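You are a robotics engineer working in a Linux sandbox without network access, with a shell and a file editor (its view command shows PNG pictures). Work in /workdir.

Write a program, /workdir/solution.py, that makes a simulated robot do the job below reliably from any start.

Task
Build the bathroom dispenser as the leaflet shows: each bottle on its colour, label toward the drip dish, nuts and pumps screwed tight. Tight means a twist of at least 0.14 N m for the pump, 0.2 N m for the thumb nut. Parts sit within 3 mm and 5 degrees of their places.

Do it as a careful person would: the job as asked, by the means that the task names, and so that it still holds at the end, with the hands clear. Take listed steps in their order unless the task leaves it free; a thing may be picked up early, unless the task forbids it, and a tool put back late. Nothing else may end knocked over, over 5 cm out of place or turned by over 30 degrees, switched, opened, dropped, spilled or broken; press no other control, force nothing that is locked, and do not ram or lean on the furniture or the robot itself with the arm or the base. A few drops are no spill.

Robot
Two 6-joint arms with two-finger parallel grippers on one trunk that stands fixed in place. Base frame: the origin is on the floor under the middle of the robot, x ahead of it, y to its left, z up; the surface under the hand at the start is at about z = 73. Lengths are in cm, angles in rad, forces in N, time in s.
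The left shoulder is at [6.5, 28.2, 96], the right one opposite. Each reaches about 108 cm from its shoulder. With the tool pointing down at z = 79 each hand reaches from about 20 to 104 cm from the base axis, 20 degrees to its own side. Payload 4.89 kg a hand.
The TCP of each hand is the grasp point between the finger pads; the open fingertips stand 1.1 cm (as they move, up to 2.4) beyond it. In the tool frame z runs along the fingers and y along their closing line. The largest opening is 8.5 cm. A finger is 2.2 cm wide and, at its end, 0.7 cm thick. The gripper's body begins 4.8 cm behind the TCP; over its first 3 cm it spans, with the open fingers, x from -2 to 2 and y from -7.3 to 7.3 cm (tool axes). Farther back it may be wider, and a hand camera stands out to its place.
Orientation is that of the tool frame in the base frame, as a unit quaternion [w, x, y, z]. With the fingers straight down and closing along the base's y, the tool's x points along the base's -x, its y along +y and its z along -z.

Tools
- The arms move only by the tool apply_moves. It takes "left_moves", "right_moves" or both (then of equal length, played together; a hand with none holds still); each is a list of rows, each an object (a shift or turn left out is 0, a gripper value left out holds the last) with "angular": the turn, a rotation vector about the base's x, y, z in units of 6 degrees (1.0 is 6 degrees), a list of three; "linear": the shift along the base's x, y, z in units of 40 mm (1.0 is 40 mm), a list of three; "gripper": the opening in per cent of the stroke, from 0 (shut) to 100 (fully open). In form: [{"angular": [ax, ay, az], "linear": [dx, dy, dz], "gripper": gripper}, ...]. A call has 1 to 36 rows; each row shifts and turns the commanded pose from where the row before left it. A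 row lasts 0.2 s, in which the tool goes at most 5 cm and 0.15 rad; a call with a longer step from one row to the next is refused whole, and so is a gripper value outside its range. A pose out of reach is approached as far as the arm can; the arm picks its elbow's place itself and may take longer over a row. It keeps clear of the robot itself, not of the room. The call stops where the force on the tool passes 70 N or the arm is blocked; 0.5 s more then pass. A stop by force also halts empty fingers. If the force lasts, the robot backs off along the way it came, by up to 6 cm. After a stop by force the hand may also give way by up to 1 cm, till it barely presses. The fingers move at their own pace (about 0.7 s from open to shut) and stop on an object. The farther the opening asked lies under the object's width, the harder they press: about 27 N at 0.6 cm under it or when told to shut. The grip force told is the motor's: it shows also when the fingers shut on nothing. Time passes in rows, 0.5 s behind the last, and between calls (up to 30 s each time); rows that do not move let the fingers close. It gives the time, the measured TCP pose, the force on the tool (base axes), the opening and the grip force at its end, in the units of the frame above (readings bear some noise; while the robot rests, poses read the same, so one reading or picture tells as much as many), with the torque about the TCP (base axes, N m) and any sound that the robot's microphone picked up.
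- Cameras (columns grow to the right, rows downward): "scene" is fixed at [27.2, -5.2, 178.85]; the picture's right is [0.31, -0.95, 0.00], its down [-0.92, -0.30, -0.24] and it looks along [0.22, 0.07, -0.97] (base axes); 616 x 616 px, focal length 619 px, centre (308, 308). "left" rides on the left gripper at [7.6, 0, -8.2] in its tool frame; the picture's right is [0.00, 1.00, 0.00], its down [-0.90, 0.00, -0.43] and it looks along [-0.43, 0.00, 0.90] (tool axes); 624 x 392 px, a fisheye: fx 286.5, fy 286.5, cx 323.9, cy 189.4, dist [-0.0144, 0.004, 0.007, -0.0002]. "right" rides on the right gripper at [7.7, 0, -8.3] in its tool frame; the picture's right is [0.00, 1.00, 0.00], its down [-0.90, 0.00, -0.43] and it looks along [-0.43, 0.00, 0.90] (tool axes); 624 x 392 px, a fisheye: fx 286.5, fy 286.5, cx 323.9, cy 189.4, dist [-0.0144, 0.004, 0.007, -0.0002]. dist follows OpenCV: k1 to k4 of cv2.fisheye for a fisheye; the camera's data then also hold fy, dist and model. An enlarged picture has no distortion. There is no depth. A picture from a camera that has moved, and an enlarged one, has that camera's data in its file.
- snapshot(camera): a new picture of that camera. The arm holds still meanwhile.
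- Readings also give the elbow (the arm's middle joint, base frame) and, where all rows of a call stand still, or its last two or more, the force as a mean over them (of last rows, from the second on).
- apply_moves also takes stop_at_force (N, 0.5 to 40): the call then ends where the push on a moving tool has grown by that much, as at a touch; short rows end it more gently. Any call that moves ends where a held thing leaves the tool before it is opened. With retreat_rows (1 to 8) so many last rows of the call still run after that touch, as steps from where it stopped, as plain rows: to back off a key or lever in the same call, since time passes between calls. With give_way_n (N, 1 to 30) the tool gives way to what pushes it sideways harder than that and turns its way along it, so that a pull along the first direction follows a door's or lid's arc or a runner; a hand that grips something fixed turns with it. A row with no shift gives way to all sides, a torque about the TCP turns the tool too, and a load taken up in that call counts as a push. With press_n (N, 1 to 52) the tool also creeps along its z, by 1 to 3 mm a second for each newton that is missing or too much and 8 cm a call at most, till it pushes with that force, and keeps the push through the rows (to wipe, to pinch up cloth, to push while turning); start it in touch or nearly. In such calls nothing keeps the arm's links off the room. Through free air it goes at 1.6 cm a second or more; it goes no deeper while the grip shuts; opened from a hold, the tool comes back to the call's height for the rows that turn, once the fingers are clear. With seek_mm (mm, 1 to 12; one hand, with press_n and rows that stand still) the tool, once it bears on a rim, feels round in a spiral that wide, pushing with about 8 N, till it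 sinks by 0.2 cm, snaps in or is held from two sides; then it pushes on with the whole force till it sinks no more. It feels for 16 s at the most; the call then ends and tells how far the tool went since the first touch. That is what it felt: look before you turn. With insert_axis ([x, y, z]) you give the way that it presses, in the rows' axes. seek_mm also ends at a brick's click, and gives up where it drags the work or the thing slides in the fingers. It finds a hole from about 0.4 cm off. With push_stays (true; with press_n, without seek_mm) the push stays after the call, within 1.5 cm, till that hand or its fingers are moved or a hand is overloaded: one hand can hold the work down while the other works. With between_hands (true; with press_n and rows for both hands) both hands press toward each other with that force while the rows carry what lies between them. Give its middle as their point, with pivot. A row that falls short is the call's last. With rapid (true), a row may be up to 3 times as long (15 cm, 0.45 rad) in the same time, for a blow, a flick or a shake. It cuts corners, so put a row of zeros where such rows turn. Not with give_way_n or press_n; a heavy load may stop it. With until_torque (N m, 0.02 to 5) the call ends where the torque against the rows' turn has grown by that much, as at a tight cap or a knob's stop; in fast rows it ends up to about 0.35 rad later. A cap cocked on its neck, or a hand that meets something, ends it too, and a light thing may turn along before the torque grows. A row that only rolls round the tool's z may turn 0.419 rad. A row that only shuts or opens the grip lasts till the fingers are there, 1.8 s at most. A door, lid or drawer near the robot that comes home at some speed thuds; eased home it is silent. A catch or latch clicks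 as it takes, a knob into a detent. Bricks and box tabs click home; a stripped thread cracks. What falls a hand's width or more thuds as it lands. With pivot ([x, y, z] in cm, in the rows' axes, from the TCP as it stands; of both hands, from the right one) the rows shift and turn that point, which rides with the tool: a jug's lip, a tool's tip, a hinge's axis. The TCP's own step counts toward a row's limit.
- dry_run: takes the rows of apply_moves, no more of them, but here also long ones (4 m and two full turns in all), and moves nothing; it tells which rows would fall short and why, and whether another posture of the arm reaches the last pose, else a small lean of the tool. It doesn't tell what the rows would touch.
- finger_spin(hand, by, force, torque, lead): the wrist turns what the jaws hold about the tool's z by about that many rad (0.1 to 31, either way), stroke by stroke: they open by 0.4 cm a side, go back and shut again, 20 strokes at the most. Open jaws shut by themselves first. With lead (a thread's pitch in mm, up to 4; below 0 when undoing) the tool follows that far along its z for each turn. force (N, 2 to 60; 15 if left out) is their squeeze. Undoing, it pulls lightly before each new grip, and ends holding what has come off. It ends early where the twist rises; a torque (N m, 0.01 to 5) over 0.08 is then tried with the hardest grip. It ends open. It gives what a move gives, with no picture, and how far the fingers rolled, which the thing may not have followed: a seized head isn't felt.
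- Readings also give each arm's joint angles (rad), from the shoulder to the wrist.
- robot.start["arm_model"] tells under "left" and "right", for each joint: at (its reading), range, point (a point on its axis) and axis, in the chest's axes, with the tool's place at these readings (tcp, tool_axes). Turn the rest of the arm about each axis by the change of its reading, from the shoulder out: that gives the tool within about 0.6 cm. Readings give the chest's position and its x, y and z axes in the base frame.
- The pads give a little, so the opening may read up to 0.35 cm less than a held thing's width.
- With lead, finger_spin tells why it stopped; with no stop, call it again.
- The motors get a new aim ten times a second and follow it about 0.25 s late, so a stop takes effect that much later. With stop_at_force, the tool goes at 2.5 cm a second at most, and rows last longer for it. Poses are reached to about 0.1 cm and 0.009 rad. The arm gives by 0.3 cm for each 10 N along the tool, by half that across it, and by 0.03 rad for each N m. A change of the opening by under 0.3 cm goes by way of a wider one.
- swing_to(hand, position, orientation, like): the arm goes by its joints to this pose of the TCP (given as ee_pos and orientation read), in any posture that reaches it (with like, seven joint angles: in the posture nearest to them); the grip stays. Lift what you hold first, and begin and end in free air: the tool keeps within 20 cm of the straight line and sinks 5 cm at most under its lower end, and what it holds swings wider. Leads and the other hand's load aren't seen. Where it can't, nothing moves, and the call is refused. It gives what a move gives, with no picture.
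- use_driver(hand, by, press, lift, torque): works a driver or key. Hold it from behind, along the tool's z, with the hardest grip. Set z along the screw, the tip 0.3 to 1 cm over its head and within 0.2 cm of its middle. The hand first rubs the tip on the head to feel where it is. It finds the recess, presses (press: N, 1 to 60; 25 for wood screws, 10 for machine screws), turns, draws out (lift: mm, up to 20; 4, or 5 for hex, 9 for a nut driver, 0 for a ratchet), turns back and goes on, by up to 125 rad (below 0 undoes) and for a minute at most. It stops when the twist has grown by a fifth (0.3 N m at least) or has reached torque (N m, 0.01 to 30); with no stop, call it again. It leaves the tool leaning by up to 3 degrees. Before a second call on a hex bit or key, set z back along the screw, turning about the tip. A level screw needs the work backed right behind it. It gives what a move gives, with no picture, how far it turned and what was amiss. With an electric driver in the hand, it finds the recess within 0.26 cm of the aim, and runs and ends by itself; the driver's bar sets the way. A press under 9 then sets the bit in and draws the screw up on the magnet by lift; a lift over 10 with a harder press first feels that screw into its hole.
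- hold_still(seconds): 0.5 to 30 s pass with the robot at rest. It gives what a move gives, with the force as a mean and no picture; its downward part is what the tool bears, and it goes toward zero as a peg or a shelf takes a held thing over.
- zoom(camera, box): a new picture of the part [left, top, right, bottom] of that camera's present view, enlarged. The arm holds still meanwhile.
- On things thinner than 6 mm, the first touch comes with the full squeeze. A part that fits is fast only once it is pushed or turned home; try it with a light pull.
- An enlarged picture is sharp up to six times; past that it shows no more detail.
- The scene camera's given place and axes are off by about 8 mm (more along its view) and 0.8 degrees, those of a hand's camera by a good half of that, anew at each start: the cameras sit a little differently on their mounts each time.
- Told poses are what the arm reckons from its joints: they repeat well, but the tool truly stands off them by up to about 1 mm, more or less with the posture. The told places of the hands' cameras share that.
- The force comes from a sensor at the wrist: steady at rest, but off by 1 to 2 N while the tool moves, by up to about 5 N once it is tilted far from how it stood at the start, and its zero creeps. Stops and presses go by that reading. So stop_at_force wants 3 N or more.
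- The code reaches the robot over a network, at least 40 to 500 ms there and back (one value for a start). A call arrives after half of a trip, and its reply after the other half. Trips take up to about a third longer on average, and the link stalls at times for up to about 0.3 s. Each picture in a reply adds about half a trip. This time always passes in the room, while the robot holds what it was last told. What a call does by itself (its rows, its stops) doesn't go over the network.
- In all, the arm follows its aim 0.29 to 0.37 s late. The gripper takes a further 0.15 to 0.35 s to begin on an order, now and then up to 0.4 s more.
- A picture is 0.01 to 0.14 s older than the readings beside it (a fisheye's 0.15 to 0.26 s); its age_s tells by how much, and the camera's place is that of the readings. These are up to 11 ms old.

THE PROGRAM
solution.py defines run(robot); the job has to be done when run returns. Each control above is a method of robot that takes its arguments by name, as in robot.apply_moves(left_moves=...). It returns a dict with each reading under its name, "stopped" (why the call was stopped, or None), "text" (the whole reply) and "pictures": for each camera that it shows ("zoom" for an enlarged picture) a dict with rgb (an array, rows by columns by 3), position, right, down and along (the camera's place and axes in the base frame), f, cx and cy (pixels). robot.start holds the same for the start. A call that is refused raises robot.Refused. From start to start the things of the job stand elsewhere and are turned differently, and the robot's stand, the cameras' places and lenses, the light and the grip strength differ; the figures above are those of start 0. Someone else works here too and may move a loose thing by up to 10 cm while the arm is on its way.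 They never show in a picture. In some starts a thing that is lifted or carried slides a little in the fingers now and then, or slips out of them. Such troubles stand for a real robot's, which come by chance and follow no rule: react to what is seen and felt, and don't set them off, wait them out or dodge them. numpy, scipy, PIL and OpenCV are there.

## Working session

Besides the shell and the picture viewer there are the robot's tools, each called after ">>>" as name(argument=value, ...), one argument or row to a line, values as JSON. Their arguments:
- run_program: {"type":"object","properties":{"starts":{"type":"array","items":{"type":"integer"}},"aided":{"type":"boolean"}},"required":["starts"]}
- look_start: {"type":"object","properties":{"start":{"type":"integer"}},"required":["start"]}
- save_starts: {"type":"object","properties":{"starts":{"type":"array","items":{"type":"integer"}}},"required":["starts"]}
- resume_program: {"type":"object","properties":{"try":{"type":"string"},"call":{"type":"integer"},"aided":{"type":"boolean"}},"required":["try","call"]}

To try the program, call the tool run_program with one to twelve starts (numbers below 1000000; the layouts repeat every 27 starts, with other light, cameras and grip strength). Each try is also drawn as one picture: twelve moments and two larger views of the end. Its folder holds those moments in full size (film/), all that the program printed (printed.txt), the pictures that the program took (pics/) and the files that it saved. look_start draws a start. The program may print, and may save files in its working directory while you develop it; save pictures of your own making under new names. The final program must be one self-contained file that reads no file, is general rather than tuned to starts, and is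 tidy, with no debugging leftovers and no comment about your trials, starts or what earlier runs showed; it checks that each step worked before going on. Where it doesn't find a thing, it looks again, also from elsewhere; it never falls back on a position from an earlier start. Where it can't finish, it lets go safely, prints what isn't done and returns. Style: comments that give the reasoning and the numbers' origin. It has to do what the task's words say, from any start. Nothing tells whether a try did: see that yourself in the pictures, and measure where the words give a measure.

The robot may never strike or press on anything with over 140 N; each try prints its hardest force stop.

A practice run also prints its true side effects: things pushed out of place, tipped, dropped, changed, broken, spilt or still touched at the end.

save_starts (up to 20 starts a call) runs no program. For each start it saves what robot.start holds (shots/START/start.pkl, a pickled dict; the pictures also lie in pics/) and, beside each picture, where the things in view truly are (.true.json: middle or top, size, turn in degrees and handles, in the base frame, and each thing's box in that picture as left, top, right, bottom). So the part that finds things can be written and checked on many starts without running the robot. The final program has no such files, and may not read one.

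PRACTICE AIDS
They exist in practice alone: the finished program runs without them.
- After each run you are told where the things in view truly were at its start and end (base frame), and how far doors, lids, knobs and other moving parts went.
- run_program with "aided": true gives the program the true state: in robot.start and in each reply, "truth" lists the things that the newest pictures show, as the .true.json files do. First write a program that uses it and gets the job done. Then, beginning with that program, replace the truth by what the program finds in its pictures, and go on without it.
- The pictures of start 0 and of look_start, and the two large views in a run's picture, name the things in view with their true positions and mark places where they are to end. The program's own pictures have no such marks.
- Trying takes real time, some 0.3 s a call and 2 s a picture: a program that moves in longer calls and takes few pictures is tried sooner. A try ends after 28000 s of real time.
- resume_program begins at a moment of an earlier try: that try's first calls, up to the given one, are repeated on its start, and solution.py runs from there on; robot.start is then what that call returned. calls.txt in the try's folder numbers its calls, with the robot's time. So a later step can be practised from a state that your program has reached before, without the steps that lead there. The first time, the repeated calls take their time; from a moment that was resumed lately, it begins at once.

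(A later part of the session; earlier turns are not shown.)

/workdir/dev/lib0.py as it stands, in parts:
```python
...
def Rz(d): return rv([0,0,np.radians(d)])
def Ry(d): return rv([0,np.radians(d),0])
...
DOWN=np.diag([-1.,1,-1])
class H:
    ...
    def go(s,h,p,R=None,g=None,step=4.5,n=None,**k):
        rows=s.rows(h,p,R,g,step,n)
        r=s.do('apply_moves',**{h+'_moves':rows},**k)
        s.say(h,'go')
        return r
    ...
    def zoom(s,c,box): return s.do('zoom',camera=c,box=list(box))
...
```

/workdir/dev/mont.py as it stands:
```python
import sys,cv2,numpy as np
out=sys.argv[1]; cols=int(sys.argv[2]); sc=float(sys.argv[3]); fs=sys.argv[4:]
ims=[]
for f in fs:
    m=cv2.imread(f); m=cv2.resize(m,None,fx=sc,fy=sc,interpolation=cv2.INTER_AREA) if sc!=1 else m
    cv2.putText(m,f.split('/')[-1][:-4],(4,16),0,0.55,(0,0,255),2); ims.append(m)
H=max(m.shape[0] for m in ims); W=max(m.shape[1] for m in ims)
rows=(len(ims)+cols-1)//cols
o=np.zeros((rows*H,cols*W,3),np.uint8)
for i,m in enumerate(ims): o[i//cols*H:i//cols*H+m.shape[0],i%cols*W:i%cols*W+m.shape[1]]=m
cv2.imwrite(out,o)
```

View /workdir/dev/v.png

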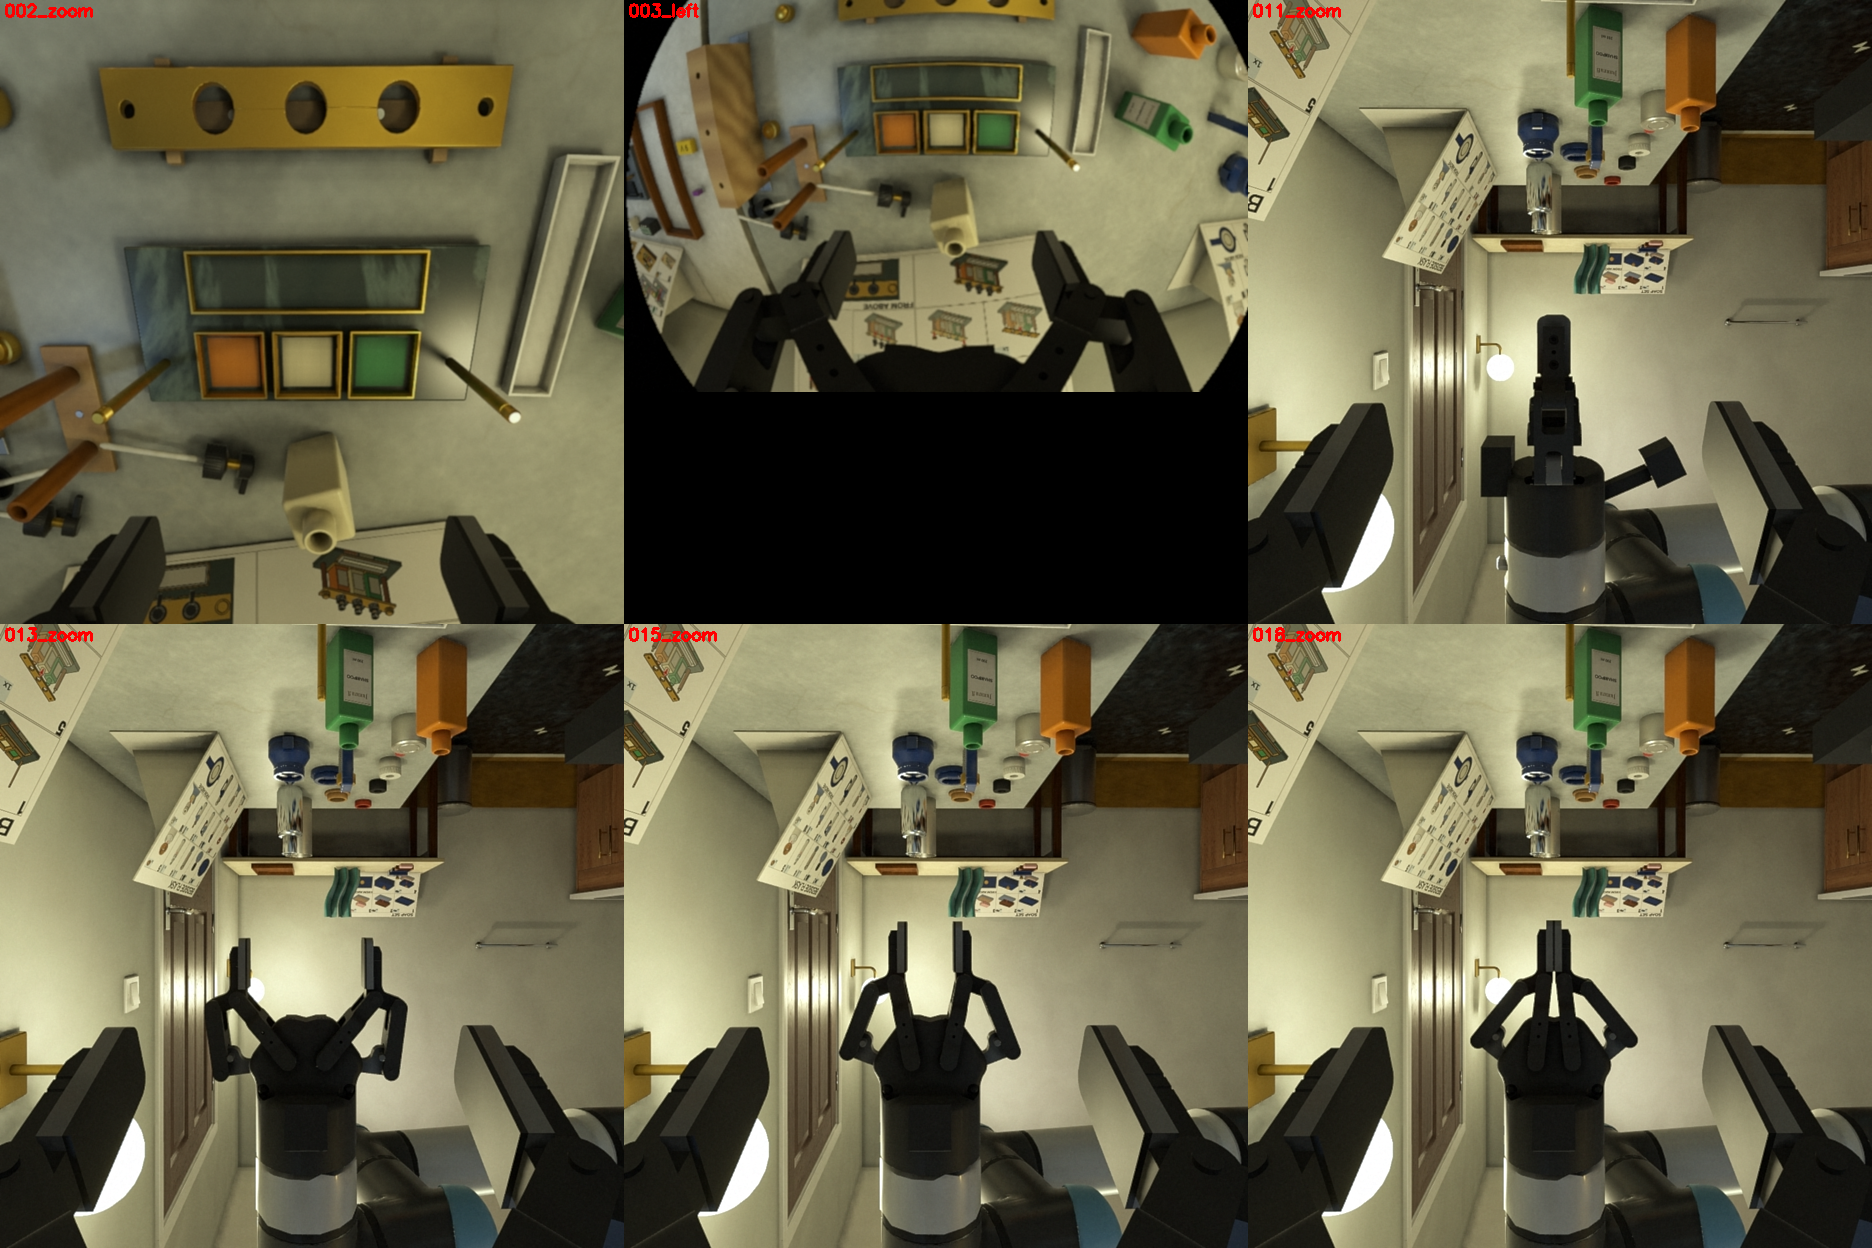

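```bash
cd /workdir; cat >> dev/lib0.py <<'E'
CAMP=np.array([7.65,0,-8.25]); CAMA=np.array([-0.43,0,0.9028])
def fish(pic,P):
    P=np.atleast_2d(P)-pic['position']; x,y,z=P@pic['right'],P@pic['down'],P@pic['along']
    if pic.get('model')!='fisheye': return np.c_[pic['cx']+pic['f']*x/z,pic['cy']+pic['f']*y/z]
    r=np.hypot(x,y); th=np.arctan2(r,z); k=pic['dist']; td=th*(1+k[0]*th**2+k[1]*th**4+k[2]*th**6+k[3]*th**8)
    return np.c_[pic['cx']+pic['f']*td*x/(r+1e-9),pic['cy']+pic['fy']*td*y/(r+1e-9)]
def look(h,hand,T,dist,yaw,elev,half):
    "camera looks at T from dist; elev 90 = straight down; yaw = heading of the view"
    R=Rz(yaw)@Ry(elev-64.53)@DOWN
    p=np.array(T)-dist*(R@CAMA)-R@CAMP
    h.go(hand,p,R)
    c=h.r.start['pictures'][hand]; w=c['f']*np.arctan(half/dist)
    return h.zoom(hand,[c['cx']-w,c['cy']-w,c['cx']+w,c['cy']+w])
E
cat > dev/e2.py <<'E'
def run(robot):
    h=H(robot)
    h.go('left',[55,45,110],DOWN)
    look(h,'right',[56,6,75],32,0,90,15)
    look(h,'right',[58,0,75],26,0,90,7)
    look(h,'right',[42,0,75],26,0,90,8)
    look(h,'right',[56,6,80],34,0,30,15)
    h.go('right',[50,-10,105],DOWN)
    look(h,'right',[67.9,-5.8,75],26,0,90,8)
    look(h,'right',[64,-14.5,84],20,0,90,6)
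    look(h,'right',[56,-25,83],30,0,90,15)
    look(h,'right',[41.3,-15.5,74],24,0,45,3)
    look(h,'right',[41.3,-15.5,74],24,0,90,3)
    h.go('right',[50,-25,105],DOWN)
    look(h,'right',[58,-20,80],36,60,30,15)
    h.go('right',[50,-35,110],DOWN)
    look(h,'left',[54.9,32.6,85],20,0,90,5)
    look(h,'left',[53.1,25.1,74],30,0,90,10)
    look(h,'left',[54.9,32.6,80],30,70,25,8)
    h.go('left',[50,20,110],DOWN)
    look(h,'left',[58,17,85],22,0,30,3)
    h.go('left',[50,20,110],DOWN)
    look(h,'left',[88,2,86],50,0,45,30)
E
cat dev/lib0.py dev/e2.py > solution.py
```

```text
(no output)
```

>>> run_program(
  starts=[0],
)

```text
start 0: the program ran to its end; ended at 45 s after 36 calls; force stops 0; side effects: none; picture: runs/005_start0/film.png
truly, at the start (base frame, cm): shampoo bottle middle [54.9, 32.6, 79.4], turned -21.0 degrees; conditioner bottle middle [68.4, 6.9, 79.4], turned 16.0 degrees; shower gel bottle middle [43.1, 34.4, 79.4], turned -117.0 degrees; teak sleeve middle [60.0, -14.5, 79.0], turned 90.0 degrees; teak sleeve middle [66.9, -14.5, 79.0], turned 90.0 degrees; drip dish middle [53.1, 25.1, 73.9], turned 178.0 degrees; lock bar middle [42.0, 6.0, 74.6], turned -90.0 degrees; thumb nut middle [41.3, -15.5, 74.0], turned -67.0 degrees; thumb nut middle [57.6, -19.7, 74.0], turned 17.0 degrees; pump middle [68.8, -21.5, 74.4], turned 16.0 degrees; pump middle [72.5, -23.2, 75.1], turned 113.0 degrees; pump middle [67.9, -5.8, 75.1], turned -148.0 degrees; flask handle middle [53.5, 53.8, 78.8], turned -90.0 degrees; block battery middle [58.5, -41.5, 73.9], turned -90.0 degrees; fuse middle [67.5, -41.5, 74.1], turned -90.0 degrees; dispenser base middle [56.0, 6.0, 80.2], turned -90.0 degrees
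truly, at the end (base frame, cm): shampoo bottle middle [54.9, 32.6, 79.4], turned -21.0 degrees; conditioner bottle middle [68.4, 6.9, 79.4], turned 16.0 degrees; shower gel bottle middle [43.1, 34.4, 79.4], turned -117.0 degrees; teak sleeve middle [60.0, -14.5, 79.0], turned 90.0 degrees; teak sleeve middle [66.9, -14.5, 79.0], turned 90.0 degrees; drip dish middle [53.1, 25.1, 73.9], turned 178.0 degrees; lock bar middle [42.0, 6.0, 74.6], turned -90.0 degrees; thumb nut middle [41.3, -15.5, 74.0], turned -67.0 degrees; thumb nut middle [57.6, -19.7, 74.0], turned 17.0 degrees; pump middle [68.8, -21.5, 74.4], turned 16.0 degrees; pump middle [72.5, -23.2, 75.1], turned 113.0 degrees; pump middle [67.9, -5.8, 75.1], turned -148.0 degrees; block battery middle [58.5, -41.5, 73.9], turned -90.0 degrees; fuse middle [67.5, -41.5, 74.1], turned -90.0 degrees; teak surround middle [63.5, -53.8, 74.3], turned 0.0 degrees; dispenser base middle [56.0, 6.0, 80.2], turned -90.0 degrees
, 0.004] F [1.3, 0.9, -1.0] T [-0.13, 0.2, 0.05] op 8.53 0.0 stop None dt 0.7
go right 6.7 [45.37, 0.02, 90.25] [-0.219, -0.001, 0.976, -0.002] F [1.2, 0.7, -0.7] T [-0.11, 0.17, 0.05] op 8.53 0.0 stop None dt 1.1
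go right 9.2 [37.56, 6.03, 94.64] [0.294, 0.002, 0.956, -0.001] F [-0.4, -1.6, 0.9] T [0.19, 0.06, 0.12] op 8.53 0.1 stop None dt 1.3
go right 11.2 [50.02, -9.97, 105.02] [0.003, -0.003, 1.0, 0.002] F [0.1, 0.2, 0.3] T [-0.05, 0.01, -0.01] op 8.53 0.0 stop None dt 1.2
go right 13.2 [71.22, -5.76, 90.24] [-0.222, 0.0, 0.975, 0.0] F [0.4, 0.5, -0.7] T [-0.08, 0.04, 0.03] op 8.53 0.0 stop None dt 1.6
go right 15.5 [67.38, -14.48, 93.28] [-0.221, 0.0, 0.975, 0.0] F [1.0, 0.7, -0.7] T [-0.12, 0.13, 0.04] op 8.53 0.1 stop None dt 1.2
go right 17.2 [59.29, -24.99, 102.2] [-0.22, 0.001, 0.976, 0.0] F [1.3, 0.4, -1.0] T [-0.09, 0.21, 0.04] op 8.53 0.1 stop None dt 1.0
go right 20.5 [34.33, -15.43, 85.77] [0.168, 0.001, 0.986, 0.0] F [-0.4, -0.8, 0.6] T [0.12, 0.01, 0.04] op 8.53 0.1 stop None dt 1.6
go right 22.6 [44.62, -15.6, 87.29] [-0.22, -0.001, 0.976, -0.002] F [0.8, 0.5, -0.7] T [-0.09, 0.1, 0.04] op 8.53 0.1 stop None dt 1.0
go right 24.5 [49.97, -25.02, 105.08] [0.002, -0.001, 1.0, 0.002] F [0.1, -0.2, 0.0] T [0.03, 0.02, -0.01] op 8.53 0.0 stop None dt 1.0
go right 27.1 [47.95, -37.47, 95.51] [0.257, -0.476, 0.828, 0.146] F [0.0, -0.8, 0.7] T [0.04, 0.12, 0.05] op 8.53 0.1 stop None dt 1.3
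go right 29.7 [50.01, -35.01, 109.96] [0.003, -0.001, 1.0, 0.001] F [-0.1, 0.0, 0.3] T [0.0, -0.01, -0.02] op 8.53 0.1 stop None dt 1.4
go left 31.6 [58.25, 32.59, 94.3] [-0.219, 0.0, 0.976, 0.0] F [-1.0, -0.1, -0.6] T [-0.04, -0.06, 0.01] op 8.53 0.1 stop None dt 1.4
go left 32.8 [56.45, 25.1, 93.28] [-0.222, 0.0, 0.975, -0.001] F [-0.3, -1.0, -0.9] T [0.06, 0.07, -0.05] op 8.53 0.1 stop None dt 0.7
go left 36.1 [49.41, 17.51, 91.24] [0.279, -0.54, 0.771, 0.193] F [0.1, 0.2, 0.1] T [-0.05, 0.02, -0.03] op 8.53 0.1 stop None dt 1.6
go left 38.9 [49.94, 20.02, 110.05] [0.001, 0.003, 1.0, -0.001] F [-0.7, -0.5, -0.1] T [0.07, -0.08, 0.01] op 8.53 0.2 stop None dt 1.5
go left 40.7 [49.98, 17.03, 93.6] [0.295, -0.002, 0.956, 0.001] F [0.5, 1.0, 1.5] T [-0.1, 0.19, -0.09] op 8.53 0.1 stop None dt 0.9
go left 42.5 [49.97, 20.01, 109.95] [0.002, 0.0, 1.0, 0.003] F [-0.2, -0.8, -0.4] T [0.1, -0.02, -0.01] op 8.53 0.0 stop None dt 1.0
go left 44.4 [62.69, 1.98, 116.1] [0.165, -0.002, 0.986, -0.001] F [0.4, 0.5, -0.1] T [-0.06, 0.06, -0.02] op 8.53 0.0 stop None dt 1.5
```

```bash
cd /workdir; P=runs/005_start0/pics; F=($P/*zoom.png); echo ${#F[@]}; python3 dev/mont.py dev/v.png 3 1 ${F[@]:0:9};python3 dev/mont.py dev/v2.png 3 1 ${F[@]:9:6}; for f in $P/*zoom.json; do echo $f; cat $f; echo; done
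```

```text
15
runs/005_start0/pics/003_zoom.json
{"position": [55.84, 5.95, 107.04], "right": [-0.0032, 1.0, -0.0031], "down": [1.0, 0.0032, 0.0031], "along": [0.0031, -0.0031, -1.0], "f": 614.2, "cx": 311.8, "cy": 311.8, "age_s": 0.22}
runs/005_start0/pics/006_zoom.json
{"position": [58.0, -0.1, 101.06], "right": [0.0059, 1.0, 0.0065], "down": [1.0, -0.0059, 0.0], "along": [0.0001, 0.0065, -1.0], "f": 1129.4, "cx": 311.8, "cy": 311.8, "age_s": 0.238}
runs/005_start0/pics/008_zoom.json
{"position": [41.94, 0.01, 101.06], "right": [-0.0032, 1.0, -0.0029], "down": [1.0, 0.0032, 0.0027], "along": [0.0027, -0.0029, -1.0], "f": 979.6, "cx": 311.8, "cy": 311.8, "age_s": 0.215}
runs/005_start0/pics/010_zoom.json
{"position": [26.47, 6.08, 97.16], "right": [0.0065, 1.0, -0.0007], "down": [0.5039, -0.0028, 0.8638], "along": [0.8638, -0.006, -0.5039], "f": 659.0, "cx": 311.8, "cy": 311.8, "age_s": 0.246}
runs/005_start0/pics/014_zoom.json
{"position": [67.85, -5.78, 100.97], "right": [0.0005, 1.0, -0.0005], "down": [1.0, -0.0005, -0.0019], "along": [-0.0019, -0.0005, -1.0], "f": 979.6, "cx": 311.8, "cy": 311.8, "age_s": 0.233}
runs/005_start0/pics/016_zoom.json
{"position": [63.99, -14.48, 104.09], "right": [0.0007, 1.0, 0.0001], "down": [1.0, -0.0007, -0.0006], "along": [-0.0006, 0.0001, -1.0], "f": 1006.9, "cx": 311.8, "cy": 311.8, "age_s": 0.24}
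runs/005_start0/pics/019_zoom.json
{"position": [55.87, -24.95, 113.03], "right": [0.0031, 1.0, -0.003], "down": [1.0, -0.0031, 0.0022], "along": [0.0022, -0.003, -1.0], "f": 569.9, "cx": 311.8, "cy": 311.8, "age_s": 0.226}
runs/005_start0/pics/021_zoom.json
{"position": [24.28, -15.46, 91.04], "right": [0.0023, 1.0, 0.0009], "down": [0.708, -0.0022, 0.7062], "along": [0.7062, -0.0011, -0.708], "f": 2327.8, "cx": 311.8, "cy": 311.8, "age_s": 0.216}
runs/005_start0/pics/024_zoom.json
{"position": [41.21, -15.6, 98.05], "right": [-0.0029, 1.0, -0.0024], "down": [1.0, 0.0029, 0.001], "along": [0.0011, -0.0024, -1.0], "f": 2327.8, "cx": 311.8, "cy": 311.8, "age_s": 0.236}
runs/005_start0/pics/027_zoom.json
{"position": [42.36, -47.05, 98.0], "right": [-0.8645, 0.5025, -0.0024], "down": [0.2501, 0.4343, 0.8654], "along": [0.4359, 0.7475, -0.5012], "f": 702.9, "cx": 311.8, "cy": 311.8, "age_s": 0.234}
runs/005_start0/pics/031_zoom.json
{"position": [54.79, 32.68, 104.97], "right": [0.0004, 1.0, 0.0005], "down": [1.0, -0.0004, 0.0048], "along": [0.0048, 0.0005, -1.0], "f": 1219.7, "cx": 311.8, "cy": 311.8, "age_s": 0.212}
runs/005_start0/pics/033_zoom.json
{"position": [53.08, 25.17, 103.97], "right": [-0.0001, 1.0, -0.0014], "down": [1.0, 0.0001, -0.0028], "along": [-0.0027, -0.0013, -1.0], "f": 898.9, "cx": 311.8, "cy": 311.8, "age_s": 0.231}
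runs/005_start0/pics/036_zoom.json
{"position": [45.58, 7.17, 92.67], "right": [-0.9392, 0.3434, -0.0039], "down": [0.141, 0.396, 0.9074], "along": [0.3131, 0.8516, -0.4203], "f": 1138.8, "cx": 311.8, "cy": 311.8, "age_s": 0.21}
runs/005_start0/pics/039_zoom.json
{"position": [39.03, 17.05, 96.0], "right": [-0.0044, 1.0, 0.0006], "down": [0.5031, 0.0016, 0.8642], "along": [0.8642, 0.0041, -0.5031], "f": 2273.8, "cx": 311.8, "cy": 311.8, "age_s": 0.218}
runs/005_start0/pics/043_zoom.json
{"position": [52.75, 2.03, 121.35], "right": [-0.0027, 1.0, -0.0033], "down": [0.7126, 0.0043, 0.7015], "along": [0.7015, -0.0005, -0.7126], "f": 456.3, "cx": 311.8, "cy": 311.8, "age_s": 0.218}
```

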